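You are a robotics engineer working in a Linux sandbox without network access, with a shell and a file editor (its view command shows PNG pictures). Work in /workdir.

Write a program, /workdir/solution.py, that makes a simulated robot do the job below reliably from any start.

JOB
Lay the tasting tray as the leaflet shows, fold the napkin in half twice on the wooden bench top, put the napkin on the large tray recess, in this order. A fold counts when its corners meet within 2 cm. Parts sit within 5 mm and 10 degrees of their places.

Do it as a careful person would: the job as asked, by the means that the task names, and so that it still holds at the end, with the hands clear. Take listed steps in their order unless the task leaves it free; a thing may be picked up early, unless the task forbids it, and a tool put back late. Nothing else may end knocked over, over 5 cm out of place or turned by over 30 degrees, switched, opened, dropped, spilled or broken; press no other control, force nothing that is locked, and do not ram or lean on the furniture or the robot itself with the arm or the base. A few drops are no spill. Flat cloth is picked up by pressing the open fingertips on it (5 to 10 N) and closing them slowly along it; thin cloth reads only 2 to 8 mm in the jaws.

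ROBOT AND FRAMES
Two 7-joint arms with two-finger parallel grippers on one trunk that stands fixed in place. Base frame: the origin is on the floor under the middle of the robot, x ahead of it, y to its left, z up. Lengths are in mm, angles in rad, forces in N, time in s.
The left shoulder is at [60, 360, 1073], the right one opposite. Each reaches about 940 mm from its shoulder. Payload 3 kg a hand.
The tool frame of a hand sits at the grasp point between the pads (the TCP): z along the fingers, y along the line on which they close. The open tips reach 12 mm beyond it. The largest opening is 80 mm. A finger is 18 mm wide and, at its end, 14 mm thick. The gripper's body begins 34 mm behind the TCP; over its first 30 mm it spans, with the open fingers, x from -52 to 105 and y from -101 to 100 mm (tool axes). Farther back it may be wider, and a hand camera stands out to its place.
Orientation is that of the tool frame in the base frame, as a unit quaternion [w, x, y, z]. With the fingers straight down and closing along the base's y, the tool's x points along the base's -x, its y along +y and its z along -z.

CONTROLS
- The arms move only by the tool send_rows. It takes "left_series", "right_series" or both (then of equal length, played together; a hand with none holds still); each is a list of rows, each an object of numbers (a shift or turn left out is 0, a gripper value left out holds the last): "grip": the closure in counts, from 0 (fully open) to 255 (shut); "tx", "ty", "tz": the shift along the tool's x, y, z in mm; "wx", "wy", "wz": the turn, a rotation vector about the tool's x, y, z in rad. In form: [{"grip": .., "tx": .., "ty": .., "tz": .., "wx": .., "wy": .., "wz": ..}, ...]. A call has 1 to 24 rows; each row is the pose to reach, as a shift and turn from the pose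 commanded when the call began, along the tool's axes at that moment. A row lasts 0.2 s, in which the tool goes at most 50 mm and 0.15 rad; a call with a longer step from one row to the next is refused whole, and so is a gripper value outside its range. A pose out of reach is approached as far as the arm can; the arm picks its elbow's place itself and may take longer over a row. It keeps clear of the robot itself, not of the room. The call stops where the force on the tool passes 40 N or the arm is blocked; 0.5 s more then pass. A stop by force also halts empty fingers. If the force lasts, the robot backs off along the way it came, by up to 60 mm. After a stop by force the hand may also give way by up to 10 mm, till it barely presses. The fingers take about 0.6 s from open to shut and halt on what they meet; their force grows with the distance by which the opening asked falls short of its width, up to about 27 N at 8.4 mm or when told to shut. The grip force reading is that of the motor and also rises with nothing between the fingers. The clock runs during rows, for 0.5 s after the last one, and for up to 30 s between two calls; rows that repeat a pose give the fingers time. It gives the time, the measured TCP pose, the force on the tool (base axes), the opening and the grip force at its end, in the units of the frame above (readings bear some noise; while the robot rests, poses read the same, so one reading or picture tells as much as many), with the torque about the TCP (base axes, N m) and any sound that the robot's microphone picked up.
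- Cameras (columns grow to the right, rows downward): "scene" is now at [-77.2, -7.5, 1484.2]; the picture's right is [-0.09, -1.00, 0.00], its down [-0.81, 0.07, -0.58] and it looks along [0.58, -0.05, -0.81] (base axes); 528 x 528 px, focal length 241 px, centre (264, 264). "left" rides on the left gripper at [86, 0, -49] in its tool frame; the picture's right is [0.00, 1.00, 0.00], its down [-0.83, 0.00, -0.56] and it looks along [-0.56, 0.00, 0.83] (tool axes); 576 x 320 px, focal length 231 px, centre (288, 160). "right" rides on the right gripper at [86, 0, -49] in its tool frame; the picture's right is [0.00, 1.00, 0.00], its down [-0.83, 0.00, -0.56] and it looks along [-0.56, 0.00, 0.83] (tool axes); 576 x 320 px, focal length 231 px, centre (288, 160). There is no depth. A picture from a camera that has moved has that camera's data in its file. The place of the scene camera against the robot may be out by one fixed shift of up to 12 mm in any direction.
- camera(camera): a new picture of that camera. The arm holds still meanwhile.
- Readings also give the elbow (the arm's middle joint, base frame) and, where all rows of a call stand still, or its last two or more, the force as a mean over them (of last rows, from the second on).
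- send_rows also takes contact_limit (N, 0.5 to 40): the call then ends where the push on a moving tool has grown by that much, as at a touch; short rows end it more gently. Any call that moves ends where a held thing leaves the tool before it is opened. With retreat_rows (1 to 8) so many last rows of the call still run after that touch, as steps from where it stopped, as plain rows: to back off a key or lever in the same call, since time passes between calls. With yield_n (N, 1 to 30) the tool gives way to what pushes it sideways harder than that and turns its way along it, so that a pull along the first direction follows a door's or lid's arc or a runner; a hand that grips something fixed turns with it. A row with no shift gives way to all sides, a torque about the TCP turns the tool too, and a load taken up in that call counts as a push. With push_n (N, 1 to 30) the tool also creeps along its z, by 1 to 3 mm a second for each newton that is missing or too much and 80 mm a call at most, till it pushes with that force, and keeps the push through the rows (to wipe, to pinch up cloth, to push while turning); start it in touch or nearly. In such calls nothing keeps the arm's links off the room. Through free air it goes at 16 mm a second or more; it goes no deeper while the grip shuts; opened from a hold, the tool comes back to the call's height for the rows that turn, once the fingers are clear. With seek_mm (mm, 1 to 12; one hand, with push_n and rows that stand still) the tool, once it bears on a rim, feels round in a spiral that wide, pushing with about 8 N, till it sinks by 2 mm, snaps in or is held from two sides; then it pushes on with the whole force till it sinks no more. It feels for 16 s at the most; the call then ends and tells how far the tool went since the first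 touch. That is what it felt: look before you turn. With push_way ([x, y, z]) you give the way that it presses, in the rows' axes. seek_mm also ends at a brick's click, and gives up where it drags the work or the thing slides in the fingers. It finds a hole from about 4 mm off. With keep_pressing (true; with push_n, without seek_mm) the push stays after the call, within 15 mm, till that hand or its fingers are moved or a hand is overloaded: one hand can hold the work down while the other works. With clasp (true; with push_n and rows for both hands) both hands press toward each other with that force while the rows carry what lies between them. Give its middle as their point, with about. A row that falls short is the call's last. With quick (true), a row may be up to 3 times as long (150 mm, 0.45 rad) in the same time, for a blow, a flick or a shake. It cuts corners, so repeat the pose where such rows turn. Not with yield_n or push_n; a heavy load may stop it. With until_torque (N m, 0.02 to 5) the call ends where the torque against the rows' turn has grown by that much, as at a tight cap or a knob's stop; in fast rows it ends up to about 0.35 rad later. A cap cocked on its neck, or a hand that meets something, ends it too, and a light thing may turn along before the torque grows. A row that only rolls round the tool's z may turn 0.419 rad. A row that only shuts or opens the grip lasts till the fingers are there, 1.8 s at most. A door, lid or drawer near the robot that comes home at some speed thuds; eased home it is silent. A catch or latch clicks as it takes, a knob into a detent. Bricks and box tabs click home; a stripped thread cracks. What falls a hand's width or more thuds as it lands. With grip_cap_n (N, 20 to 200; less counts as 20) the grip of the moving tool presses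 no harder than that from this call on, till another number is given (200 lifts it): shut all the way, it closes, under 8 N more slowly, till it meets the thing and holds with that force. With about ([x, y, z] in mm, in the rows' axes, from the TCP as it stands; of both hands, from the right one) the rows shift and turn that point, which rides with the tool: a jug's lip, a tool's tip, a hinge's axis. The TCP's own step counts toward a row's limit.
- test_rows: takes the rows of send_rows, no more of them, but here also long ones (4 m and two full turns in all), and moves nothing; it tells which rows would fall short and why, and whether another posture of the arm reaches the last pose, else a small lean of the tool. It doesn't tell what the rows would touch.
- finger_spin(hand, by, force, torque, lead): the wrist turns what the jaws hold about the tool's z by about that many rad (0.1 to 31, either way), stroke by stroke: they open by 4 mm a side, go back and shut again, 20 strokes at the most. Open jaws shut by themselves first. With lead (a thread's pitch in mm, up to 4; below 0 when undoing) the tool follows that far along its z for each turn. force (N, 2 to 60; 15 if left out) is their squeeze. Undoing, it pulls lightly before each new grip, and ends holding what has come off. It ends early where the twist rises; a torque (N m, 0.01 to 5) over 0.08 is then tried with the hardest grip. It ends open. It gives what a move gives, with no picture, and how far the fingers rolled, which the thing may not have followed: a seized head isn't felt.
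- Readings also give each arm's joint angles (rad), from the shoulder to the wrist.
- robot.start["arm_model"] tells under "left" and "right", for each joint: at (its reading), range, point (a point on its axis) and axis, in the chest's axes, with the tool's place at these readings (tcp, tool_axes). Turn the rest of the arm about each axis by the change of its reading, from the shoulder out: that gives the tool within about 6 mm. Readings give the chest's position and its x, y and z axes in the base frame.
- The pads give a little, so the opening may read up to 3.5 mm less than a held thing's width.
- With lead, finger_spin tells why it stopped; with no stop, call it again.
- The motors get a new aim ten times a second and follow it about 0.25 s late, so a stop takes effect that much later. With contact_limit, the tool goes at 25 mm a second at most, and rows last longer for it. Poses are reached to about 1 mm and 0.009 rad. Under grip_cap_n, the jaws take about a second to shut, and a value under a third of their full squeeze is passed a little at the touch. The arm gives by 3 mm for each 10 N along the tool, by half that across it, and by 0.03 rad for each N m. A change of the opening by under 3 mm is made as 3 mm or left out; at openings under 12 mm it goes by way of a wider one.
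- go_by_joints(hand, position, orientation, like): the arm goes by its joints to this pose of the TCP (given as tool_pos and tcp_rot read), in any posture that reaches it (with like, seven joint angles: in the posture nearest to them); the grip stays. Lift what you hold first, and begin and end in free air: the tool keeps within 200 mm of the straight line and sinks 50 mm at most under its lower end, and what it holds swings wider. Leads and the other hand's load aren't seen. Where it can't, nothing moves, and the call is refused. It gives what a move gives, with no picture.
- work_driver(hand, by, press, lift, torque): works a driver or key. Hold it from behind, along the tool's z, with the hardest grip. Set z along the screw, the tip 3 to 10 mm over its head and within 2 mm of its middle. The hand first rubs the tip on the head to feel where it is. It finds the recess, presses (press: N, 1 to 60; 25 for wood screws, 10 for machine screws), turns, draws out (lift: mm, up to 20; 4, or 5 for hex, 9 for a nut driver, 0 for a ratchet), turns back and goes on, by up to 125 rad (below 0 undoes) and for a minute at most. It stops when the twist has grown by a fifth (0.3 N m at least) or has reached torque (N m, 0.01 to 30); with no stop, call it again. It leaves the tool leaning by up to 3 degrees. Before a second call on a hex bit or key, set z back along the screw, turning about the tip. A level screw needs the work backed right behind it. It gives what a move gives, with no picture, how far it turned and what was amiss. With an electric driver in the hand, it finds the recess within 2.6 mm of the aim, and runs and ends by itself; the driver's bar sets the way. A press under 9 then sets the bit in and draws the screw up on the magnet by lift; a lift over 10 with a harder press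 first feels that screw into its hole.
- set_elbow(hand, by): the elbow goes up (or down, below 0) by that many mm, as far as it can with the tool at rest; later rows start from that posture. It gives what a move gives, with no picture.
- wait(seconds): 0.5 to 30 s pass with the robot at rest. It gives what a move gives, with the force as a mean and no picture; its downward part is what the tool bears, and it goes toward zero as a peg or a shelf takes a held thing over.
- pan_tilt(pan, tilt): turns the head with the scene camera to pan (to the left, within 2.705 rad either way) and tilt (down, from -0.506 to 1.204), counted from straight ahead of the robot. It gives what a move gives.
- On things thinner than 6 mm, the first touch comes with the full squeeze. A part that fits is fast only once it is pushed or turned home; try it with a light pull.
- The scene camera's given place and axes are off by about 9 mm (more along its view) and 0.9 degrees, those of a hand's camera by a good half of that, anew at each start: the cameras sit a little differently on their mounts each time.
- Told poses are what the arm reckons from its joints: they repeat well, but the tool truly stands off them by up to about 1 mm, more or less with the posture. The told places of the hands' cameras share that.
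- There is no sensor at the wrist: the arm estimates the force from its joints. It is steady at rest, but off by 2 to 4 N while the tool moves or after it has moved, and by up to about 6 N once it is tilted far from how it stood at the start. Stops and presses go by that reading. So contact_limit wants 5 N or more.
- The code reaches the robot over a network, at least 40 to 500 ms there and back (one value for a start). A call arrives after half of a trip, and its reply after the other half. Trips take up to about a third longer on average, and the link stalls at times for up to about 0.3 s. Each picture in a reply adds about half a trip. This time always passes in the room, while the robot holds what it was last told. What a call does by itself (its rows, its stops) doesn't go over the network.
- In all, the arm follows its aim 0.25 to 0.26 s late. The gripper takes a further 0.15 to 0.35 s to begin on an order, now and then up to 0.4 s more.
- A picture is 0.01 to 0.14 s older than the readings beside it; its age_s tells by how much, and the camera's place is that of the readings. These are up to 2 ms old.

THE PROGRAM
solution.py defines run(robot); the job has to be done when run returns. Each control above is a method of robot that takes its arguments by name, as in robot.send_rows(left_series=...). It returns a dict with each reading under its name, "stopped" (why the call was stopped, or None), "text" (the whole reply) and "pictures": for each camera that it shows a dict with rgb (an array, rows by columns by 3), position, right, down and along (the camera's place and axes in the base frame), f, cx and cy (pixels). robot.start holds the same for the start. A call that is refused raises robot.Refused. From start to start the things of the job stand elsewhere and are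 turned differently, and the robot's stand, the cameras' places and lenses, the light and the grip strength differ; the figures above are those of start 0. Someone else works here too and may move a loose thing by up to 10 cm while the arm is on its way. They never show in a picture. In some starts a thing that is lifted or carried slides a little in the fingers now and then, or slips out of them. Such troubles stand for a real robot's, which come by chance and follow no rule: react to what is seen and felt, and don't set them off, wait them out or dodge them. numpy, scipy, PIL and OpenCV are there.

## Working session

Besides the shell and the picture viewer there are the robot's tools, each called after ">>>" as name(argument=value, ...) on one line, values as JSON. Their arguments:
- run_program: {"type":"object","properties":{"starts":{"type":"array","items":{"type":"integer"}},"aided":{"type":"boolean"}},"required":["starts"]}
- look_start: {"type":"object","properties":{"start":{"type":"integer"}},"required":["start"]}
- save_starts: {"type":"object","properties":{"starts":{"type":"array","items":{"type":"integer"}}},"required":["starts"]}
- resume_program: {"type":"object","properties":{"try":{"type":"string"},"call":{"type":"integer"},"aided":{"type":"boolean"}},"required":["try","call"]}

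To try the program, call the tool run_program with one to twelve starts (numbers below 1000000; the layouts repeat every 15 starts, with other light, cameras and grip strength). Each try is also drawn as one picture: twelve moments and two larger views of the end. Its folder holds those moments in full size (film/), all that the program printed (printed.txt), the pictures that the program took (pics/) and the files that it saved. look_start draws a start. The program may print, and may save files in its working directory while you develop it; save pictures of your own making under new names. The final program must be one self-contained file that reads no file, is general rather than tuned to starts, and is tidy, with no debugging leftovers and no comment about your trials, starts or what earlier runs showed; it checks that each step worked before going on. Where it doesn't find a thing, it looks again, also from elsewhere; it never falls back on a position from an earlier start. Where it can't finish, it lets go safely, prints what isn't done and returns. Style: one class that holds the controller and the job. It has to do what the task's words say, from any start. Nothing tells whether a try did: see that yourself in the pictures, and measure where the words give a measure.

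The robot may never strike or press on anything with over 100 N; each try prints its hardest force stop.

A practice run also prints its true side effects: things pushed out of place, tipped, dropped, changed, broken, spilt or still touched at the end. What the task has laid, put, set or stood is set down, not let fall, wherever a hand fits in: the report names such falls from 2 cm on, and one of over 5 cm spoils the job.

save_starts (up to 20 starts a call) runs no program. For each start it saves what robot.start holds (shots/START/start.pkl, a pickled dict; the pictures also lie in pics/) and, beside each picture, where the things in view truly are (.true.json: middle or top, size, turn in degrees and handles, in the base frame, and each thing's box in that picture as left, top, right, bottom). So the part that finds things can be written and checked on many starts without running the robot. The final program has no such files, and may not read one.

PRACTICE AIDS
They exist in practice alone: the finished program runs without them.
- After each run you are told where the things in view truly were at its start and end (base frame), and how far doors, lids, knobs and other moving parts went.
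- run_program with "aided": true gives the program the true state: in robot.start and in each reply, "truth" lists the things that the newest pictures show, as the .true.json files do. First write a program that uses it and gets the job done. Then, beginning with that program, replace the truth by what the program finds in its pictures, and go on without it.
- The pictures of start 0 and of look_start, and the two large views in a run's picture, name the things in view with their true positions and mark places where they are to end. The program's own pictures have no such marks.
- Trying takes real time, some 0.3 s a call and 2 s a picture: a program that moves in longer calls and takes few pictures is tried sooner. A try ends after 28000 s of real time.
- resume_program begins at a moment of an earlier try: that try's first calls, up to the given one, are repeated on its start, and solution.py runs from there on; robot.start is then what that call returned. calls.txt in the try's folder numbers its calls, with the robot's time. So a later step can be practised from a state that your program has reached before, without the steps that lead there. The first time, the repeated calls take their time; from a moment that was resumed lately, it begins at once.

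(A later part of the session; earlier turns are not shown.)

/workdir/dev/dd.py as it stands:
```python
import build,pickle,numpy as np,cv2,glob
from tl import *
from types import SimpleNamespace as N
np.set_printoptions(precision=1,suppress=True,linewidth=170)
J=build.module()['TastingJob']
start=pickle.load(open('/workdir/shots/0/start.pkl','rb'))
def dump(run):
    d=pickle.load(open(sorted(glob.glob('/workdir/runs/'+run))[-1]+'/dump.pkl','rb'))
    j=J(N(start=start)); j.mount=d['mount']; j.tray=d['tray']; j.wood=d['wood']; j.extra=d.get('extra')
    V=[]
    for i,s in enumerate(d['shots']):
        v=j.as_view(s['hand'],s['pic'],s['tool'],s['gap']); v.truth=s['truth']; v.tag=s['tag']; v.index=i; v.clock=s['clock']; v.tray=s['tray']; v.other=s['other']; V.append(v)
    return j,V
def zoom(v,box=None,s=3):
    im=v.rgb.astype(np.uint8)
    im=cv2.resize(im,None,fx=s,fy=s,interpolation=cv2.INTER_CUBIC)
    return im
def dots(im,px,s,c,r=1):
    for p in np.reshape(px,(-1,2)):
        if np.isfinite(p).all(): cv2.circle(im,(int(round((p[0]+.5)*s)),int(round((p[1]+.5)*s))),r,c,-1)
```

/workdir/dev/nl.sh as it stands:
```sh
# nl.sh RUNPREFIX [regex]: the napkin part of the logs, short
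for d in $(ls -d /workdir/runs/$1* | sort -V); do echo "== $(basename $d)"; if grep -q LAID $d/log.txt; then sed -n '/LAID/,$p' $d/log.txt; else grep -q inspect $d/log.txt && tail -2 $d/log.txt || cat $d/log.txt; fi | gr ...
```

>>> run_program(starts=[0,2,3,5,7,9,12,14], aided=true)

```text
start 0: the program ran to its end; ended at 841 s after 486 calls; force stops 0; side effects: none; picture: runs/026_start0/film.png
truly, at the start (base frame, mm): tasting tray middle [801.0, -197.0, 747.0], turned -90.0 degrees; flavour card middle [612.0, 190.0, 773.0], turned -82.0 degrees; iced petit four middle [612.0, -121.0, 763.0], turned -117.0 degrees; iced petit four middle [702.0, 166.0, 758.0], turned -60.0 degrees; iced petit four middle [611.0, -215.0, 763.0], turned 45.0 degrees; iced petit four middle [672.0, 90.0, 761.0], turned -90.0 degrees; cake fork middle [572.0, -366.0, 746.0], turned 0.0 degrees; cake fork middle [639.0, -364.0, 746.0], turned 15.0 degrees; napkin middle [824.0, 244.0, 758.0], its own corners [[816.0, 341.0, 741.0], [766.0, 268.0, 741.0], [832.0, 112.0, 741.0], [938.0, 290.0, 741.0]], 35% lying open; wooden bench top top [874.0, 370.0, 740.0], turned -90.0 degrees; large tray recess top [802.0, -95.0, 749.0], turned -90.0 degrees; clothes peg middle [642.0, 395.0, 748.0], turned -10.0 degrees; sample plate middle [635.0, -83.0, 743.0], turned -90.0 degrees
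truly, at the end (base frame, mm): tasting tray middle [801.0, -198.0, 747.0], turned -90.0 degrees; flavour card middle [879.0, -298.0, 782.0], turned -90.0 degrees; iced petit four middle [813.0, -241.0, 766.0], turned 180.0 degrees; iced petit four middle [814.0, -307.0, 767.0], turned -180.0 degrees; iced petit four middle [743.0, -240.0, 766.0], turned -1.0 degrees; iced petit four middle [746.0, -306.0, 769.0], turned 1.0 degrees; cake fork middle [777.0, -357.0, 755.0], turned -90.0 degrees; cake fork middle [778.0, -390.0, 755.0], turned -90.0 degrees; napkin middle [831.0, 179.0, 750.0], its own corners [[882.0, 324.0, 754.0], [726.0, 78.0, 756.0], [723.0, 81.0, 761.0], [880.0, 323.0, 755.0]], 28% lying open; wooden bench top top [874.0, 370.0, 740.0], turned -90.0 degrees; large tray recess top [801.0, -96.0, 749.0], turned -90.0 degrees; clothes peg middle [642.0, 395.0, 748.0], turned -10.0 degrees

start 2: the program ran to its end; ended at 1289 s after 582 calls; force stops 2, the hardest at 40 N; side effects: none; picture: runs/026_start2/film.png
truly, at the start (base frame, mm): tasting tray middle [805.0, -197.0, 747.0], turned -92.0 degrees; flavour card middle [628.0, 268.0, 773.0], turned -88.0 degrees; iced petit four middle [627.0, 34.0, 763.0], turned 53.0 degrees; iced petit four middle [581.0, -43.0, 762.0], turned 166.0 degrees; iced petit four middle [648.0, -64.0, 763.0], turned -3.0 degrees; iced petit four middle [713.0, 152.0, 757.0], turned 164.0 degrees; cake fork middle [584.0, -343.0, 746.0], turned -7.0 degrees; cake fork middle [638.0, -362.0, 746.0], turned 2.0 degrees; napkin middle [815.0, 249.0, 760.0], its own corners [[804.0, 341.0, 742.0], [786.0, 246.0, 741.0], [837.0, 108.0, 741.0], [889.0, 300.0, 741.0]], 25% lying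 open; wooden bench top top [874.0, 370.0, 740.0], turned -90.0 degrees; large tray recess top [809.0, -95.0, 749.0], turned -92.0 degrees; clothes peg middle [642.0, 395.0, 748.0], turned -10.0 degrees; sample plate middle [626.0, -105.0, 743.0], turned -92.0 degrees
truly, at the end (base frame, mm): tasting tray middle [805.0, -197.0, 747.0], turned -92.0 degrees; napkin middle [823.0, 192.0, 746.0], its own corners [[837.0, 386.0, 749.0], [881.0, 293.0, 758.0], [734.0, 60.0, 745.0], [643.0, 149.0, 748.0]], 60% lying open; wooden bench top top [874.0, 370.0, 740.0], turned -90.0 degrees; large tray recess top [809.0, -95.0, 749.0], turned -92.0 degrees; sample plate middle [626.0, -105.0, 743.0], turned -92.0 degrees; clothes peg middle [642.0, 395.0, 748.0], turned -10.0 degrees; leaflet middle [1058.0, -88.0, 873.0], turned -83.0 degrees; teal t-shirt middle [819.0, 640.0, 742.0], its own corners (two of the hem, then the upper outer ends) [[587.0, 806.0, 742.0], [587.0, 473.0, 742.0], [933.0, 387.0, 743.0], [933.0, 892.0, 743.0]], the middle of its top edge [1021.0, 640.0, 742.0], 100% lying open

start 3: the program ran to its end; ended at 949 s after 514 calls; force stops 0; side effects: none; picture: runs/026_start3/film.png
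truly, at the start (base frame, mm): tasting tray middle [815.0, -215.0, 747.0], turned -92.0 degrees; flavour card middle [618.0, 234.0, 773.0], turned -113.0 degrees; iced petit four middle [654.0, 51.0, 763.0], turned 81.0 degrees; iced petit four middle [741.0, 73.0, 758.0], turned 92.0 degrees; iced petit four middle [649.0, -227.0, 763.0], turned -15.0 degrees; iced petit four middle [580.0, -169.0, 761.0], turned -64.0 degrees; cake fork middle [615.0, -368.0, 746.0], turned 1.0 degrees; cake fork middle [648.0, -345.0, 746.0], turned 0.0 degrees; napkin middle [816.0, 236.0, 756.0], its own corners [[796.0, 327.0, 741.0], [765.0, 253.0, 741.0], [818.0, 109.0, 741.0], [924.0, 284.0, 741.0]], 36% lying open; wooden bench top top [874.0, 370.0, 740.0], turned -90.0 degrees; large tray recess top [818.0, -113.0, 749.0], turned -92.0 degrees; sample plate middle [634.0, -102.0, 743.0], turned -94.0 degrees; clothes peg middle [642.0, 395.0, 748.0], turned -10.0 degrees
truly, at the end (base frame, mm): tasting tray middle [804.0, -178.0, 747.0], turned -92.0 degrees; flavour card middle [879.0, -278.0, 782.0], turned -92.0 degrees; iced petit four middle [816.0, -222.0, 766.0], turned -2.0 degrees; iced petit four middle [813.0, -289.0, 767.0], turned 88.0 degrees; iced petit four middle [745.0, -219.0, 766.0], turned -92.0 degrees; iced petit four middle [743.0, -284.0, 766.0], turned -92.0 degrees; cake fork middle [777.0, -335.0, 755.0], turned -92.0 degrees; cake fork middle [776.0, -369.0, 755.0], turned -92.0 degrees; napkin middle [776.0, 117.0, 753.0], its own corners [[879.0, 278.0, 744.0], [759.0, 136.0, 741.0], [702.0, -27.0, 756.0], [664.0, 119.0, 745.0]], 34% lying open; wooden bench top top [874.0, 370.0, 740.0], turned -90.0 degrees; large tray recess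 top [806.0, -76.0, 749.0], turned -92.0 degrees; sample plate middle [634.0, -102.0, 743.0], turned -94.0 degrees; clothes peg middle [642.0, 395.0, 748.0], turned -10.0 degrees; leaflet middle [1067.0, -5.0, 873.0], turned -88.0 degrees

start 5: the program ran to its end; ended at 1486 s after 805 calls; force stops 1, the hardest at 40 N; side effects: none; picture: runs/026_start5/film.png
truly, at the start (base frame, mm): tasting tray middle [815.0, -287.0, 747.0], turned -87.0 degrees; flavour card middle [618.0, 69.0, 773.0], turned -102.0 degrees; iced petit four middle [654.0, -252.0, 763.0], turned 78.0 degrees; iced petit four middle [626.0, -328.0, 764.0], turned -173.0 degrees; iced petit four middle [673.0, 92.0, 757.0], turned 168.0 degrees; iced petit four middle [585.0, -136.0, 762.0], turned -9.0 degrees; cake fork middle [563.0, -325.0, 746.0], turned 177.0 degrees; cake fork middle [659.0, -440.0, 746.0], turned 4.0 degrees; napkin middle [812.0, 108.0, 758.0], its own corners [[796.0, 202.0, 742.0], [768.0, 112.0, 741.0], [843.0, -27.0, 741.0], [853.0, 147.0, 745.0]], 27% lying open; wooden bench top top [874.0, 270.0, 740.0], turned -90.0 degrees; large tray recess top [811.0, -185.0, 749.0], turned -87.0 degrees; clothes peg middle [642.0, 295.0, 748.0], turned -10.0 degrees
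truly, at the end (base frame, mm): tasting tray middle [814.0, -287.0, 747.0], turned -87.0 degrees; napkin middle [858.0, 90.0, 755.0], its own corners [[831.0, 17.0, 742.0], [933.0, 176.0, 749.0], [881.0, 197.0, 764.0], [762.0, -31.0, 750.0]], 25% lying open; wooden bench top top [874.0, 270.0, 740.0], turned -90.0 degrees; large tray recess top [810.0, -186.0, 749.0], turned -87.0 degrees; sample plate middle [627.0, -195.0, 743.0], turned -90.0 degrees; clothes peg middle [642.0, 295.0, 748.0], turned -10.0 degrees; leaflet middle [1057.0, -94.0, 873.0], turned -88.0 degrees; teal t-shirt middle [818.0, 540.0, 742.0], its own corners (two of the hem, then the upper outer ends) [[587.0, 707.0, 742.0], [587.0, 374.0, 742.0], [933.0, 288.0, 743.0], [933.0, 792.0, 743.0]], the middle of its top edge [1021.0, 540.0, 742.0], 100% lying open

start 7: the program ran to its end; ended at 1354 s after 720 calls; force stops 1, the hardest at 40 N; side effects: none; picture: runs/026_start7/film.png
truly, at the start (base frame, mm): tasting tray middle [794.0, -167.0, 747.0], turned -90.0 degrees; flavour card middle [689.0, 221.0, 773.0], turned -78.0 degrees; iced petit four middle [616.0, -33.0, 763.0], turned -145.0 degrees; iced petit four middle [582.0, 67.0, 762.0], turned -64.0 degrees; iced petit four middle [627.0, -160.0, 763.0], turned -86.0 degrees; iced petit four middle [726.0, 131.0, 757.0], turned -85.0 degrees; cake fork middle [601.0, -288.0, 746.0], turned 2.0 degrees; cake fork middle [645.0, -303.0, 746.0], turned -1.0 degrees; napkin middle [820.0, 261.0, 756.0], its own corners [[786.0, 373.0, 741.0], [776.0, 286.0, 741.0], [840.0, 144.0, 741.0], [935.0, 329.0, 741.0]], 37% lying open; wooden bench top top [874.0, 420.0, 740.0], turned -90.0 degrees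; large tray recess top [794.0, -65.0, 749.0], turned -90.0 degrees; sample plate middle [626.0, -45.0, 743.0], turned -89.0 degrees; clothes peg middle [642.0, 445.0, 748.0], turned -10.0 degrees
truly, at the end (base frame, mm): tasting tray middle [795.0, -167.0, 747.0], turned -90.0 degrees; napkin middle [785.0, 236.0, 747.0], its own corners [[877.0, 329.0, 741.0], [809.0, 407.0, 741.0], [616.0, 220.0, 741.0], [728.0, 118.0, 741.0]], 62% lying open; wooden bench top top [874.0, 420.0, 740.0], turned -90.0 degrees; large tray recess top [795.0, -65.0, 749.0], turned -90.0 degrees; sample plate middle [625.0, -41.0, 743.0], turned -89.0 degrees; clothes peg middle [642.0, 445.0, 748.0], turned -10.0 degrees; leaflet middle [1024.0, -72.0, 873.0], turned -91.0 degrees; teal t-shirt middle [819.0, 690.0, 742.0], its own corners (two of the hem, then the upper outer ends) [[587.0, 856.0, 742.0], [587.0, 523.0, 742.0], [933.0, 437.0, 743.0], [933.0, 942.0, 743.0]], the middle of its top edge [1021.0, 690.0, 742.0], 100% lying open

start 9: the program ran to its end; ended at 1391 s after 654 calls; force stops 2, the hardest at 40 N; side effects: none; picture: runs/026_start9/film.png
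truly, at the start (base frame, mm): tasting tray middle [803.0, -187.0, 747.0], turned -92.0 degrees; flavour card middle [727.0, 143.0, 773.0], turned -85.0 degrees; iced petit four middle [596.0, -117.0, 763.0], turned 27.0 degrees; iced petit four middle [669.0, 237.0, 758.0], turned -175.0 degrees; iced petit four middle [581.0, -205.0, 762.0], turned -153.0 degrees; iced petit four middle [602.0, 48.0, 763.0], turned 1.0 degrees; cake fork middle [600.0, -354.0, 746.0], turned -8.0 degrees; cake fork middle [650.0, -329.0, 746.0], turned -11.0 degrees; napkin middle [813.0, 230.0, 757.0], its own corners [[798.0, 333.0, 741.0], [767.0, 249.0, 741.0], [836.0, 89.0, 741.0], [922.0, 303.0, 741.0]], 35% lying open; wooden bench top top [874.0, 370.0, 740.0], turned -90.0 degrees; large tray recess top [806.0, -85.0, 749.0], turned -92.0 degrees; sample plate middle [627.0, -83.0, 743.0], turned -90.0 degrees; clothes peg middle [642.0, 395.0, 748.0], turned -10.0 degrees
truly, at the end (base frame, mm): tasting tray middle [803.0, -187.0, 747.0], turned -92.0 degrees; napkin middle [806.0, 200.0, 744.0], its own corners [[808.0, 390.0, 754.0], [680.0, 148.0, 748.0], [725.0, 70.0, 754.0], [890.0, 290.0, 760.0]], 54% lying open; wooden bench top top [874.0, 370.0, 740.0], turned -90.0 degrees; large tray recess top [806.0, -85.0, 749.0], turned -92.0 degrees; sample plate middle [627.0, -83.0, 743.0], turned -90.0 degrees; clothes peg middle [642.0, 395.0, 748.0], turned -10.0 degrees; leaflet middle [1047.0, -115.0, 873.0], turned -91.0 degrees; teal t-shirt middle [819.0, 640.0, 742.0], its own corners (two of the hem, then the upper outer ends) [[587.0, 806.0, 742.0], [587.0, 473.0, 742.0], [933.0, 387.0, 743.0], [933.0, 892.0, 743.0]], the middle of its top edge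 [1021.0, 640.0, 742.0], 100% lying open

start 12: the program ran to its end; ended at 1253 s after 717 calls; force stops 3, the hardest at 40 N; side effects: none; picture: runs/026_start12/film.png
truly, at the start (base frame, mm): tasting tray middle [814.0, -221.0, 747.0], turned -87.0 degrees; flavour card middle [586.0, 122.0, 773.0], turned -93.0 degrees; iced petit four middle [596.0, -189.0, 763.0], turned 151.0 degrees; iced petit four middle [615.0, -117.0, 764.0], turned 109.0 degrees; iced petit four middle [638.0, -263.0, 763.0], turned -178.0 degrees; iced petit four middle [677.0, 72.0, 757.0], turned -145.0 degrees; cake fork middle [611.0, -384.0, 746.0], turned -3.0 degrees; cake fork middle [663.0, -387.0, 746.0], turned 3.0 degrees; napkin middle [821.0, 174.0, 753.0], its own corners [[807.0, 261.0, 742.0], [799.0, 169.0, 741.0], [850.0, 37.0, 741.0], [897.0, 237.0, 741.0]], 29% lying open; wooden bench top top [874.0, 320.0, 740.0], turned -90.0 degrees; large tray recess top [809.0, -119.0, 749.0], turned -87.0 degrees; clothes peg middle [642.0, 345.0, 748.0], turned -10.0 degrees; sample plate middle [613.0, -147.0, 743.0], turned -88.0 degrees
truly, at the end (base frame, mm): tasting tray middle [814.0, -222.0, 747.0], turned -87.0 degrees; napkin middle [822.0, 106.0, 752.0], its own corners [[789.0, 261.0, 746.0], [741.0, -12.0, 740.0], [720.0, 14.0, 757.0], [883.0, 250.0, 750.0]], 40% lying open; wooden bench top top [874.0, 320.0, 740.0], turned -90.0 degrees; large tray recess top [809.0, -120.0, 749.0], turned -87.0 degrees; sample plate middle [613.0, -147.0, 743.0], turned -88.0 degrees; clothes peg middle [642.0, 345.0, 748.0], turned -10.0 degrees; leaflet middle [1076.0, -44.0, 873.0], turned -87.0 degrees; teal t-shirt middle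 [819.0, 590.0, 742.0], its own corners (two of the hem, then the upper outer ends) [[587.0, 756.0, 742.0], [587.0, 423.0, 742.0], [933.0, 337.0, 743.0], [933.0, 842.0, 743.0]], the middle of its top edge [1021.0, 590.0, 742.0], 100% lying open

start 14: the program ran to its end; ended at 1244 s after 656 calls; force stops 1, the hardest at 40 N; side effects: none; picture: runs/026_start14/film.png
truly, at the start (base frame, mm): tasting tray middle [822.0, -214.0, 747.0], turned -91.0 degrees; flavour card middle [611.0, 154.0, 773.0], turned -65.0 degrees; iced petit four middle [639.0, -12.0, 763.0], turned 83.0 degrees; iced petit four middle [681.0, 148.0, 758.0], turned -133.0 degrees; iced petit four middle [632.0, -202.0, 763.0], turned -91.0 degrees; iced petit four middle [627.0, -99.0, 763.0], turned -96.0 degrees; cake fork middle [665.0, -389.0, 746.0], turned 13.0 degrees; cake fork middle [602.0, -406.0, 746.0], turned -169.0 degrees; napkin middle [806.0, 206.0, 757.0], its own corners [[786.0, 296.0, 742.0], [765.0, 223.0, 741.0], [828.0, 71.0, 741.0], [899.0, 263.0, 741.0]], 31% lying open; wooden bench top top [874.0, 320.0, 740.0], turned -90.0 degrees; large tray recess top [824.0, -112.0, 749.0], turned -91.0 degrees; sample plate middle [624.0, -137.0, 743.0], turned -94.0 degrees; clothes peg middle [642.0, 345.0, 748.0], turned -10.0 degrees
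truly, at the end (base frame, mm): tasting tray middle [822.0, -214.0, 747.0], turned -91.0 degrees; flavour card middle [899.0, -316.0, 782.0], turned -91.0 degrees; iced petit four middle [833.0, -258.0, 766.0], turned -1.0 degrees; iced petit four middle [832.0, -323.0, 767.0], turned -91.0 degrees; iced petit four middle [764.0, -256.0, 766.0], turned -91.0 degrees; iced petit four middle [763.0, -322.0, 766.0], turned -91.0 degrees; cake fork middle [796.0, -408.0, 755.0], turned -93.0 degrees; cake fork middle [796.0, -373.0, 755.0], turned -90.0 degrees; napkin middle [825.0, 139.0, 752.0], its own corners [[719.0, 36.0, 741.0], [758.0, 72.0, 741.0], [898.0, 298.0, 746.0], [844.0, 197.0, 741.0]], 27% lying open; wooden bench top top [874.0, 320.0, 740.0], turned -90.0 degrees; large tray recess top [824.0, -112.0, 749.0], turned -91.0 degrees; clothes peg middle [642.0, 345.0, 748.0], turned -10.0 degrees
```

```bash
cd /workdir/dev; bash nl.sh 026 "STEP|NOTE|MARK|Trouble|Error|SHORT|STOP" 170
```

```text
== 026_start0
578 STEP take_two_corners
657 STEP lay_open
674 STEP first_fold
748 MARK folded 300.0 False 320x156 fill 0.94 ([((0,3),6),((1,2),11)],[[-14.0,129.0],[32.0,-180.0],[27.0,-174.0],[-14.0,124.0]],[4.0,1.0,9.0,8.0])
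748 STEP first_fold
805 STEP lay_open
821 STEP first_fold
822 NOTE the napkin's corner is not where it was laid
828 STEP first_fold
830 NOTE the napkin's corner is not where it was laid
836 STEP first_fold
837 NOTE the napkin's corner is not where it was laid
<run_path>.TastingJob.Trouble: the napkin could not be folded
== 026_start2
697 STEP take_two_corners
718 STOP row 4 (right hand): F passed its limit z [(753.0,[-1.4,0.7,4.4])]
797 SHORT {'left': (([782.2,333.8,999.1]),([785.3,344. ,999.7]),([-0.2, 0.6, 0.3, 1.4,-0.2, 1.2,-1.3])),'right': (([631.2, 125.6,1001.8]),([629.3,121.2,999.7]),([0.7, 0.7
797 NOTE a hand that held the napkin was stopped
828 STEP first_fold
856 STOP row 9 (left hand): F passed its limit a z [(752.3,[-2.5,0.8,2.2])]
861 SHORT {'right': (([634.6,133. ,840.3]),([639.2,134.3,801.7]),([0.7, 0.9,-0. , 1.2, 0. , 1. , 1. ]))}
861 NOTE a hand was stopped on its way to the napkin
864 SHORT {'right': (([634.8,133.2,840.6]),([634.8,133.2,890.6]),([0.7, 0.9,-0. , 1.2, 0. , 1. , 1. ]))}
866 SHORT {'right': (([634.8,133.2,840.6]),([634.8,133.2,871.8]),([0.7, 0.9,-0. , 1.2, 0. , 1. , 1. ]))}
894 STEP first_fold
956 STEP lay_open
970 SHORT {'left': (([888.8,277.4,824.8]),([885.4,267.1,826.1]),([0. , 1.1, 0.1, 1. ,-0.1, 0.7,-1.2])),'right': (([733.5, 48.2,821.5]),([734.7, 55.9,826.7]),([0.5, 1.1, 0
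1025 STEP take_two_corners
1118 STEP lay_open
1128 SHORT {'left': (([889.4,278.8,825.5]),([885.5,267.3,824.2]),([-0.1, 1.2, 0.4, 1. ,-0.4, 0.8,-1.1])),'right': (([733.1, 46.4,822. ]),([733.9, 57.1,827.7]),([0.6, 1.1,
1139 STEP first_fold
1202 STEP lay_open
1221 STEP first_fold
1282 STEP lay_open
<run_path>.TastingJob.Trouble: the napkin could not be folded
== 026_start3
474 STEP take_two_corners
483 NOTE the place for a pinch is out of reach
593 SHORT {'left': (([766.7,111. ,851.9]),([699.8, 29.7,1229.3]),([-0.3, 1.4, 1.3, 1.2,-1.3, 1.4,-3.6]))}
593 NOTE a hand that held the napkin was stopped
600 SHORT {'left': (([765.9,114.4,982.7]),([883.7,252.5,779.3]),([-0.3, 1.5, 1.7, 1.1,-1.5, 1.7,-3.6]))}
603 SHORT {'left': (([766.1,115.6,992. ]),([765.9, 114.2,1032.8]),([-0.3, 1.4, 1.7, 1.1,-1.5, 1.8,-3.6]))}
702 STEP take_two_corners
780 STEP lay_open
802 STEP first_fold
869 SHORT {'right': (([735.9, 51.4,860.6]),([751.8, 65.1,802.4]),([0.5, 1.1, 0. , 0.9,-0. , 1.1, 0.4]))}
869 NOTE a hand was stopped on its way to the napkin
872 SHORT {'right': (([735.8, 51.3,870.7]),([735.9, 51.6,911. ]),([0.5, 1.1, 0. , 0.9,-0. , 1.1, 0.4]))}
918 NOTE the pinch at the napkin's rim caught nothing
946 NOTE the pinch at the napkin's rim caught nothing
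<run_path>.TastingJob.Trouble: the napkin could not be folded
== 026_start5
592 STEP take_two_corners
598 SHORT {'right': (([676.2, 29.7,901.4]),([676.4, 29.5,888.6]),([0.6, 0.9,-0. , 1.1,-0.1, 1.4,-0.6]))}
671 STEP lay_open
679 SHORT {'left': (([894.8,191.5,826.2]),([888.8,174.9,825.4]),([0.1, 1.2, 0.1, 1. ,-0.2, 0.6,-1.1])),'right': (([734.9,-48.4,819.9]),([738.9,-35.5,829.2]),([0.5, 0.9,-0
727 STEP take_two_corners
748 STOP row 5 (right hand): F passed its limit z [(753.5,[-0.2,-0.9,0.1])]
822 STEP lay_open
834 SHORT {'left': (([893.8,189.3,825.2]),([889.9,177.2,825.4]),([0.1, 1.2, 0.2, 1. ,-0.3, 0.6,-1.1])),'right': (([736.1,-46.9,820.9]),([738.1,-36.4,827.2]),([0.5, 0.9,-0
1013 NOTE the napkin stays bunched up
1117 STEP take_two_corners
1162 SHORT {'left': (([657.2, 62.5,873.6]),([681.7, 23.2,802.4]),([0.4,0.7,0. ,1.6,0.1,1.1,0.5]))}
1162 NOTE a hand was stopped on its way to the napkin
1164 SHORT {'left': (([656.9, 62.8,882.9]),([657.1, 62.4,923.8]),([0.4,0.7,0. ,1.6,0.1,1.1,0.5]))}
1361 NOTE the napkin stays bunched up
1404 STEP take_two_corners
1474 STEP lay_open
<run_path>.TastingJob.Trouble: the napkin could not be folded
== 026_start7
565 STEP take_two_corners
622 STOP row 5 (left hand): F passed its limit a z [(829.9,[1.0,0.2,0.5])]
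622 NOTE a hand was stopped on its way to the napkin
634 SHORT {'right': (([750.1, 222.1,1123.8]),([681.2,124.4,780.3]),([0.7, 1.1, 0.1, 0.4, 0. , 0.9,-0.4]))}
637 SHORT {'right': (([748.3, 220.6,1133.6]),([750.3, 221.9,1173.9]),([0.7, 1.1, 0.1, 0.4, 0. , 0.9,-0.4]))}
747 STEP take_two_corners
783 SHORT {'left': (([806.4,355.1,778.8]),([806.2,342.7,780.3]),([-0.1, 1. , 0.1, 1.3,-0.1, 0.9,-1.5]))}
783 NOTE a hand that held the napkin was stopped
856 STEP take_two_corners
928 STEP lay_open
950 STEP first_fold
1024 MARK folded 300.0 True 315x157 fill 0.93 ([((1,2),8),((0,3),13)],[[9.0,165.0],[17.0,-143.0],[13.0,-136.0],[14.0,168.0]],[3.0,4.0,2.0,14.0])
1024 STEP second_fold
1116 MARK folded 150.0 False 158x155 fill 0.84 ([((0,3),12),((0,2),19),((2,3),24),((1,2),24),((1,3),26),((0,1),31)],[[-3.0,-57.0],[21.0,-77.0],[-1.0,-73.0],[9.0,-54.0]],[
1270 STEP take_two_corners
1346 STEP lay_open
1354 SHORT {'left': (([884.2,335. ,826. ]),([879.4,321.9,823.4]),([-0.1, 1.1, 0.2, 1.1,-0.2, 0.7,-1.2])),'right': (([726.7, 98.6,821.3]),([729.9,107.6,828. ]),([0.7, 1.1,
<run_path>.TastingJob.Trouble: the napkin could not be folded
== 026_start9
628 STEP take_two_corners
726 STEP lay_open
788 STEP take_two_corners
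880 STEP lay_open
1006 STEP take_two_corners
1122 STEP lay_open
1140 STEP first_fold
1209 STEP lay_open
1231 STEP first_fold
1299 STEP lay_open
1316 STEP first_fold
1379 STEP lay_open
<run_path>.TastingJob.Trouble: the napkin could not be folded
== 026_start12
588 STEP take_two_corners
661 STEP lay_open
673 SHORT {'left': (([891.5,240.8,825.8]),([887.6,230.2,824.6]),([0.1, 1.2, 0.2, 0.9,-0.2, 0.8,-1.2])),'right': (([734.3, 7. ,819.9]),([735.5, 16. ,825.9]),([0.6, 1. ,-0.
682 STEP first_fold
752 MARK folded 300.0 True 316x154 fill 0.95 ([((1,2),8),((0,3),29)],[[2.0,151.0],[35.0,-150.0],[34.0,-155.0],[20.0,130.0]],[6.0,15.0,21.0,16.0])
752 STEP second_fold
848 MARK folded 150.0 False 189x161 fill 0.77 ([((0,1),15),((0,2),42),((1,2),43),((0,3),80),((1,3),84),((2,3),121)],[[9.0,-45.0],[5.0,-42.0],[-19.0,-76.0],[77.0,-3.0]],[1
941 NOTE the napkin is not seen to hang from the fingers
1010 STEP take_two_corners
1019 SHORT {'right': (([677.8,140. ,846.2]),([680.4,161.8,802.7]),([0.7, 1. , 0. , 1. ,-0. , 1. ,-0.4]))}
1019 NOTE a hand was stopped on its way to the napkin
1021 SHORT {'right': (([678.2,140.4,852.1]),([678. ,140.5,897.3]),([0.7, 1. , 0. , 1. ,-0. , 1. ,-0.4]))}
1022 SHORT {'right': (([678.2,140.5,852.2]),([678.2,140.4,872.4]),([0.7, 1. , 0. , 1. ,-0. , 1. ,-0.4]))}
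1139 STEP take_two_corners
1144 SHORT {'right': (([674.6, 80.8,900.6]),([674.6, 81.8,887.8]),([0.7, 1.1,-0.1, 0.7,-0.1, 1.6,-0.6]))}
1156 STOP row 4 (right hand): F passed its limit z [(752.4,[0.1,0.3,0.0])]
1173 STOP row 4 (right hand): F passed its limit z [(752.3,[0.3,-0.3,-0.8])]
1246 STEP lay_open
1253 SHORT {'left': (([890.8,242. ,824.3]),([887.4,229.5,825.3]),([0.1, 1.2, 0.2, 0.9,-0.2, 0.8,-1.2])),'right': (([736., 6.,821.]),([736.2, 17.7,827. ]),([0.5, 1. ,-0. ,
<run_path>.TastingJob.Trouble: the napkin could not be folded
== 026_start14
545 STEP take_two_corners
620 STEP lay_open
739 STEP take_two_corners
806 STOP row 17 (left hand): the held thing left the tool; the comma z [(961.5,[-0.5,1.2,-0.2]),(973.1,[0.6,-1.6,-0.9])]
806 NOTE the napkin slipped out of the fingers
840 STEP first_fold
862 STOP row 4 (left hand): F passed its limit a z [(752.1,[-1.1,1.0,1.6])]
886 SHORT {'right': (([618.9, 82.8,870.8]),([659.1, 94.2,802.2]),([0.7, 0.7, 0. , 1.6,-0.1, 0.8, 0.6]))}
886 NOTE a hand was stopped on its way to the napkin
888 SHORT {'right': (([618.8, 83.3,874.1]),([618.9, 82.3,920.6]),([0.7, 0.7, 0. , 1.6,-0.1, 0.8, 0.6]))}
1012 STEP take_two_corners
1090 STEP lay_open
1097 SHORT {'left': (([891.5,253.4,825.5]),([888. ,241.8,825.8]),([-0.1, 1.2, 0.4, 0.9,-0.5, 0.8,-1.1])),'right': (([736.7, 20.1,821.9]),([738.7, 26.9,827.9]),([0.6, 1.1,
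1149 STEP take_two_corners
1224 STEP lay_open
1240 STEP first_fold
1241 NOTE the napkin's corner is not where it was laid
<run_path>.TastingJob.Trouble: the napkin could not be folded
```

```bash
cd /workdir/dev; python3 sv.py 026 6 0.62 survey_napkin
```

```text
67
```

View /tmp/a.png

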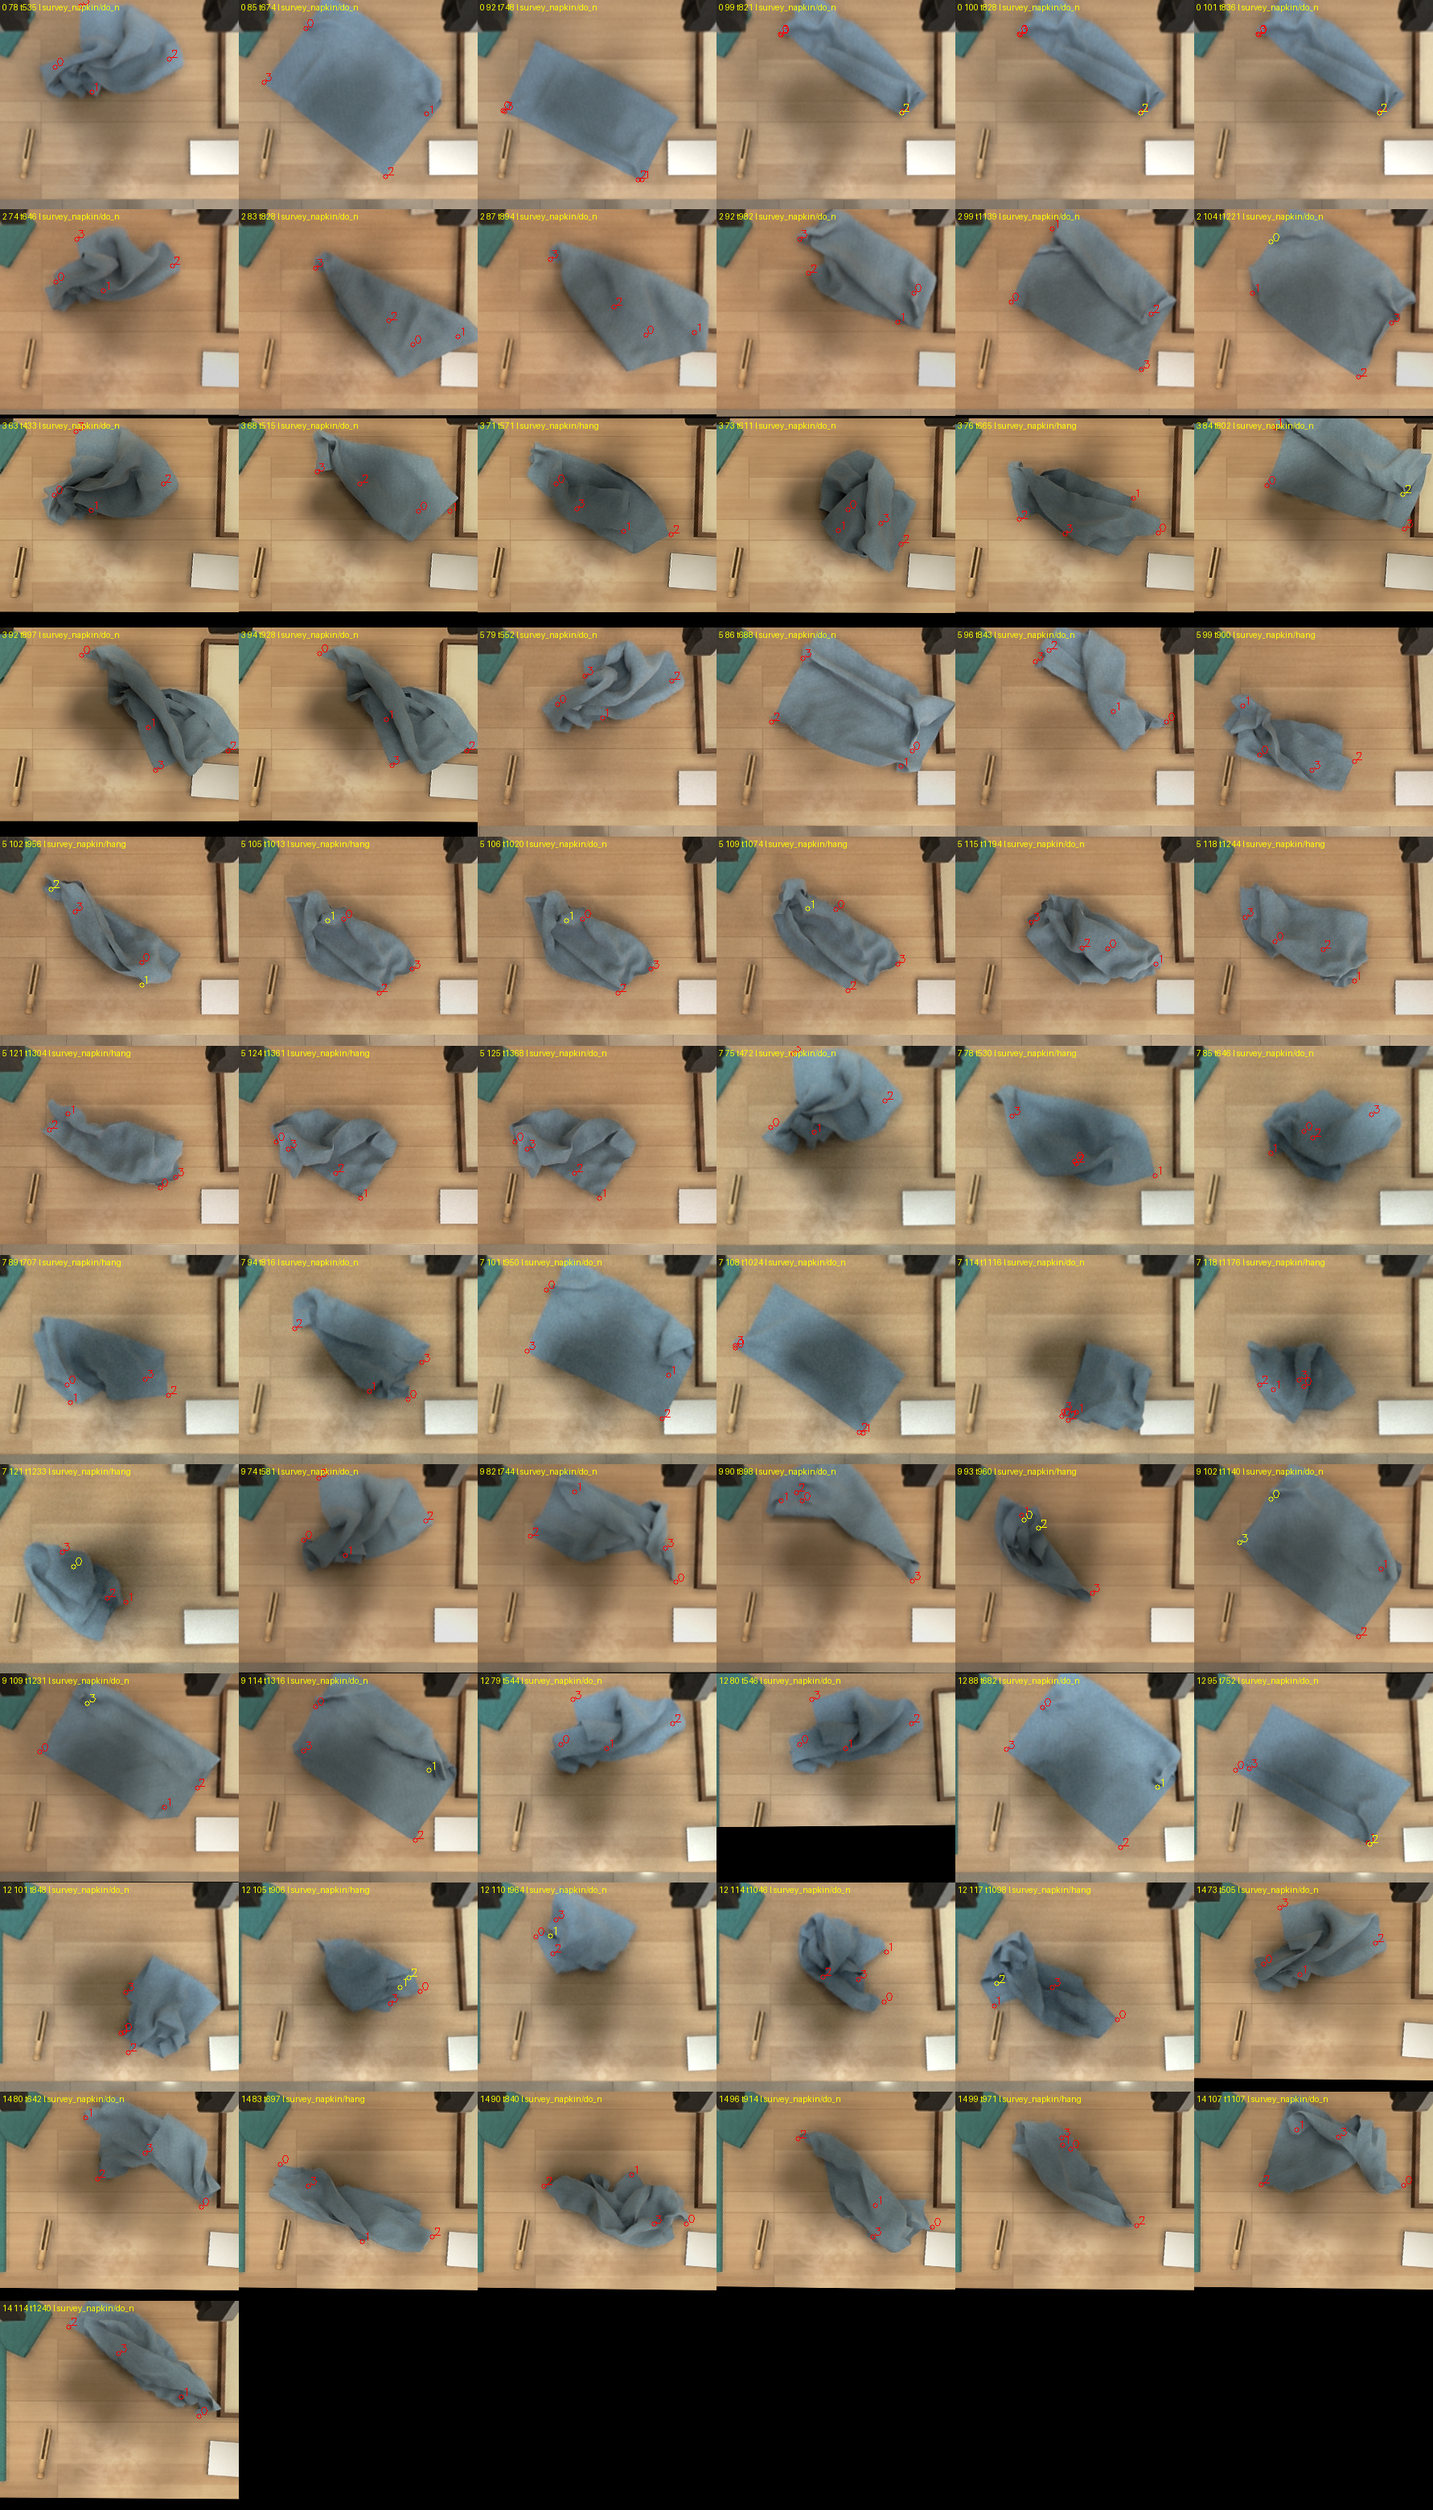

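```bash
cd /workdir/dev; bash nl.sh 026_start0 "pinch |hangs|hung|corner|STEP|NOTE|MARK" 130; bash nl.sh 026_start9 "pinch |hangs|hung|corner |STEP|NOTE|MARK" 130 | head -75
```

```text
== 026_start0
535 corner [816. 370.] -118 open 90 blunt 1 True True c0@29
535 corner [767. 184.] 12 open 149 blunt inf True False c1@84
554 pinch l True [919. 225. 756.] y-180 p-30 gap 2.0 c3@56 c2@140
563 hung ('l',2.0,'c3@70 c2@230')
569 hangs [-5. 1. -344.] [[-12.0,-30.0,-349.0],[-45.0,-71.0,-258.0]]
578 STEP take_two_corners
583 corner [669. 114.] 54 open 92 blunt 3 True True c1@3
597 pinch r True [681. 129. 753.] y54 p1 gap 2.0 c1@14 c0@80
605 hung ('l',2.0,'c3@71 c2@228') ('r',2.0,'c1@14 c0@291')
627 corner [616. 209.] -3 open 85 blunt 2 True True c0@1
641 pinch l True [635. 208. 754.] y-3 p0 gap 2.0 c0@20 c2@46
650 hung ('l',2.0,'c0@18 c1@281') ('r',2.0,'c1@13 c0@285')
657 STEP lay_open
674 corner [782. 399.] -81 open 91 blunt 3 True True c3@4
674 corner [599. 158.] 9 open 92 blunt 1 True True c2@3
674 STEP first_fold
678 corner [783. 403.] -82 open 89 blunt 3 True True c3@2
682 corner [598. 159.] 8 open 92 blunt 1 True True c2@2
695 pinch l True [787. 386. 754.] y-82 p0 gap 1.7 c3@11 c0@117
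709 pinch r True [617. 164. 753.] y8 p0 gap 2.0 c2@15 c1@122
718 hung ('l',2.0,'c3@11 c2@282') ('r',2.0,'c2@15 c1@279')
726 corner [732. 398.] -72 open 87 blunt 1 True True c0@1
726 corner [595. 129.] 16 open 107 blunt 2 True True c1@6
748 MARK folded 300.0 False 320x156 fill 0.94 ([((0,3),6),((1,2),11)],[[-14.0,129.0],[32.0,-180.0],[27.0,-174.0],[-14.0,124.0]],[4
748 corner [727. 397.] -70 open 86 blunt 2 True True c3@1
748 corner [591. 122.] 20 open 95 blunt 3 True True c1@1
748 STEP first_fold
752 corner [728. 400.] -72 open 89 blunt 2 True True c0@2
758 corner [590. 123.] 19 open 96 blunt 2 True True c1@2
771 pinch l True [735. 383. 754.] y-71 p0 gap 3.1 c3@11 c0@16
785 pinch r True [608. 131. 754.] y19 p1 gap 2.4 c2@19 c1@21
794 hung ('l',3.1,'c3@11 c0@16') ('r',2.4,'c2@18 c1@36')
802 corner [767. 269.] -129 open 37 blunt inf False False c3@106
802 corner [688. 126.] 45 open 57 blunt 5 True False c1@39
805 STEP lay_open
821 corner [892. 321.] -88 open 82 blunt 1 True True c0@10
821 corner [719. 76.] 7 open 111 blunt 1 True True c2@7
821 STEP first_fold
822 NOTE the napkin's corner is not where it was laid
828 corner [891. 321.] -86 open 82 blunt 1 True True c0@10
828 corner [719. 75.] 8 open 110 blunt 1 True True c2@7
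828 STEP first_fold
830 NOTE the napkin's corner is not where it was laid
836 corner [892. 320.] -87 open 85 blunt 0 True True c0@10
836 corner [719. 75.] 7 open 110 blunt 2 True True c2@7
836 STEP first_fold
837 NOTE the napkin's corner is not where it was laid
== 026_start9
581 corner [766. 333.] -76 open 103 blunt 11 True False c0@32
581 corner [753. 223.] -0 open 182 blunt inf True False c1@30
599 pinch l True [879. 123. 757.] y118 p-35 gap 2.9 c2@82 c1@169
612 hung ('l',2.0,'c2@90 c3@216')
619 hangs [65. -6. -345.] [[60.0,-42.0,-357.0],[-24.0,-14.0,-289.0]]
628 STEP take_two_corners
635 corner [703. 82.] 105 open 63 blunt 3 True False c0@9
639 corner [700. 114.] 101 open 63 blunt 4 True False c0@9
655 pinch r True [697. 132. 754.] y76 p7 gap 2.3 c0@22 c1@125
663 hung ('l',2.0,'c2@93 c3@224') ('r',2.3,'c0@22 c3@283')
688 corner [667. 224.] -18 open 137 blunt 1 True False c3@26
708 pinch l True [686. 218. 754.] y-18 p0 gap 2.0 c3@13 c1@19
719 hung ('l',2.0,'c1@29 c2@263') ('r',2.3,'c0@22 c3@202')
726 STEP lay_open
744 corner [808. 356.] -70 open 95 blunt 4 True True c2@3
744 corner [723. 68.] 26 open 41 blunt 1 True False c0@10
762 pinch l True [873. 299. 758.] y-114 p-30 gap 2.6 c1@27 c2@95
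772 hung ('l',1.7,'c1@34 c2@290')
779 hangs [62. -5. -398.] [[60.0,-26.0,-412.0],[12.0,33.0,-288.0]]
788 STEP take_two_corners
794 corner [660. 100.] 66 open 93 blunt 1 True True c3@4
799 corner [667. 111.] 69 open 93 blunt 1 True True c3@5
813 pinch r True [675. 129. 754.] y69 p0 gap 2.0 c3@15 c0@172
822 hung ('l',1.7,'c1@34 c2@292') ('r',2.0,'c3@14 c0@257')
842 corner [652. 235.] -25 open 132 blunt 0 True False c2@15
862 pinch l True [669. 227. 754.] y-25 p0 gap 2.6 c2@21 c0@25
872 hung ('l',2.6,'c2@23 c0@27') ('r',2.0,'c3@14 c0@263')
880 STEP lay_open
898 corner [850. 361.] -52 open 85 blunt 4 True True c1@38
898 corner [721. 72.] 19 open 48 blunt 10 True False c3@5
914 pinch l True [864. 295. 755.] y-4 p7 gap 2.9 c0@14 c1@22
925 hung ('l',2.9,'c0@13 c1@34')
932 hangs [-51. 5. -279.] [[-47.0,36.0,-273.0],[-44.0,-4.0,-29.0]]
960 corner [679. 194.] 56 open 24 blunt inf True False c3@13
977 pinch l True [719. 242. 755.] y127 p0 gap 2.6 c3@44 c2@115
990 hung ('l',2.6,'c3@68 c0@175')
996 hangs [29. -2. -321.] [[11.0,4.0,-315.0],[-44.0,-17.0,-248.0]]
1006 STEP take_two_corners
1012 corner [687. 166.] 95 open 122 blunt 2 True False c1@38
1031 pinch r False [685. 184. 801.] y71 p14 gap 29.9 c1@59 c0@65
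1035 corner [688. 167.] 94 open 123 blunt 1 True False c1@37
1056 pinch r True [688. 188. 756.] y70 p14 gap 2.3 c1@19 c0@45
1065 hung ('l',2.6,'c3@47 c0@180') ('r',2.3,'c1@20 c2@100')
1084 corner [667. 228.] -20 open 90 blunt 3 True True c0@1
1104 pinch l True [686. 222. 753.] y-20 p1 gap 2.3 c0@18 c2@145
1115 hung ('l',2.3,'c0@17 c1@261') ('r',2.3,'c1@21 c2@272')
1122 STEP lay_open
1140 corner [797. 374.] -91 open 97 blunt 0 True True c3@5
1140 corner [605. 136.] 11 open 91 blunt 4 True True c2@3
1140 STEP first_fold
1144 corner [795. 375.] -88 open 97 blunt 2 True True c3@4
1150 corner [605. 138.] 8 open 98 blunt 2 True True c2@5
1166 pinch l True [796. 358. 754.] y-88 p-0 gap 2.0 c3@12 c0@88
1186 pinch r True [624. 143. 754.] y8 p0 gap 2.3 c2@18 c1@121
1195 hung ('l',2.0,'c3@11 c0@271') ('r',2.3,'c2@17 c1@242')
1206 corner [791. 384.] -77 open 86 blunt 3 True True c0@1
1206 corner [661. 107.] 28 open 129 blunt 2 True False c2@32
1209 STEP lay_open
1231 corner [793. 381.] -77 open 87 blunt 1 True True c0@3
1231 corner [661. 109.] 27 open 131 blunt 3 True False c1@32
1231 STEP first_fold
1235 corner [791. 383.] -77 open 88 blunt 2 True True c0@2
1242 corner [661. 106.] 29 open 128 blunt 2 True False c1@35
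1262 pinch l True [796. 364. 753.] y-77 p0 gap 2.3 c0@20 c3@115
1281 pinch r True [678. 116. 755.] y29 p1 gap 2.0 c1@14 c2@49
1291 hung ('l',2.3,'c0@19 c3@253') ('r',2.0,'c1@14 c2@257')
1299 STEP lay_open
1316 corner [800. 354.] -90 open 118 blunt 2 True False c3@20
1316 corner [616. 114.] 13 open 89 blunt 3 True True c2@5
1316 STEP first_fold
1321 corner [797. 355.] -87 open 116 blunt 3 True False c3@21
1327 corner [616. 117.] 11 open 93 blunt 2 True True c2@8
1343 pinch l True [799. 337. 754.] y-86 p0 gap 2.3 c3@10 c0@79
1362 pinch r True [635. 122. 754.] y11 p0 gap 2.0 c2@9 c1@126
```

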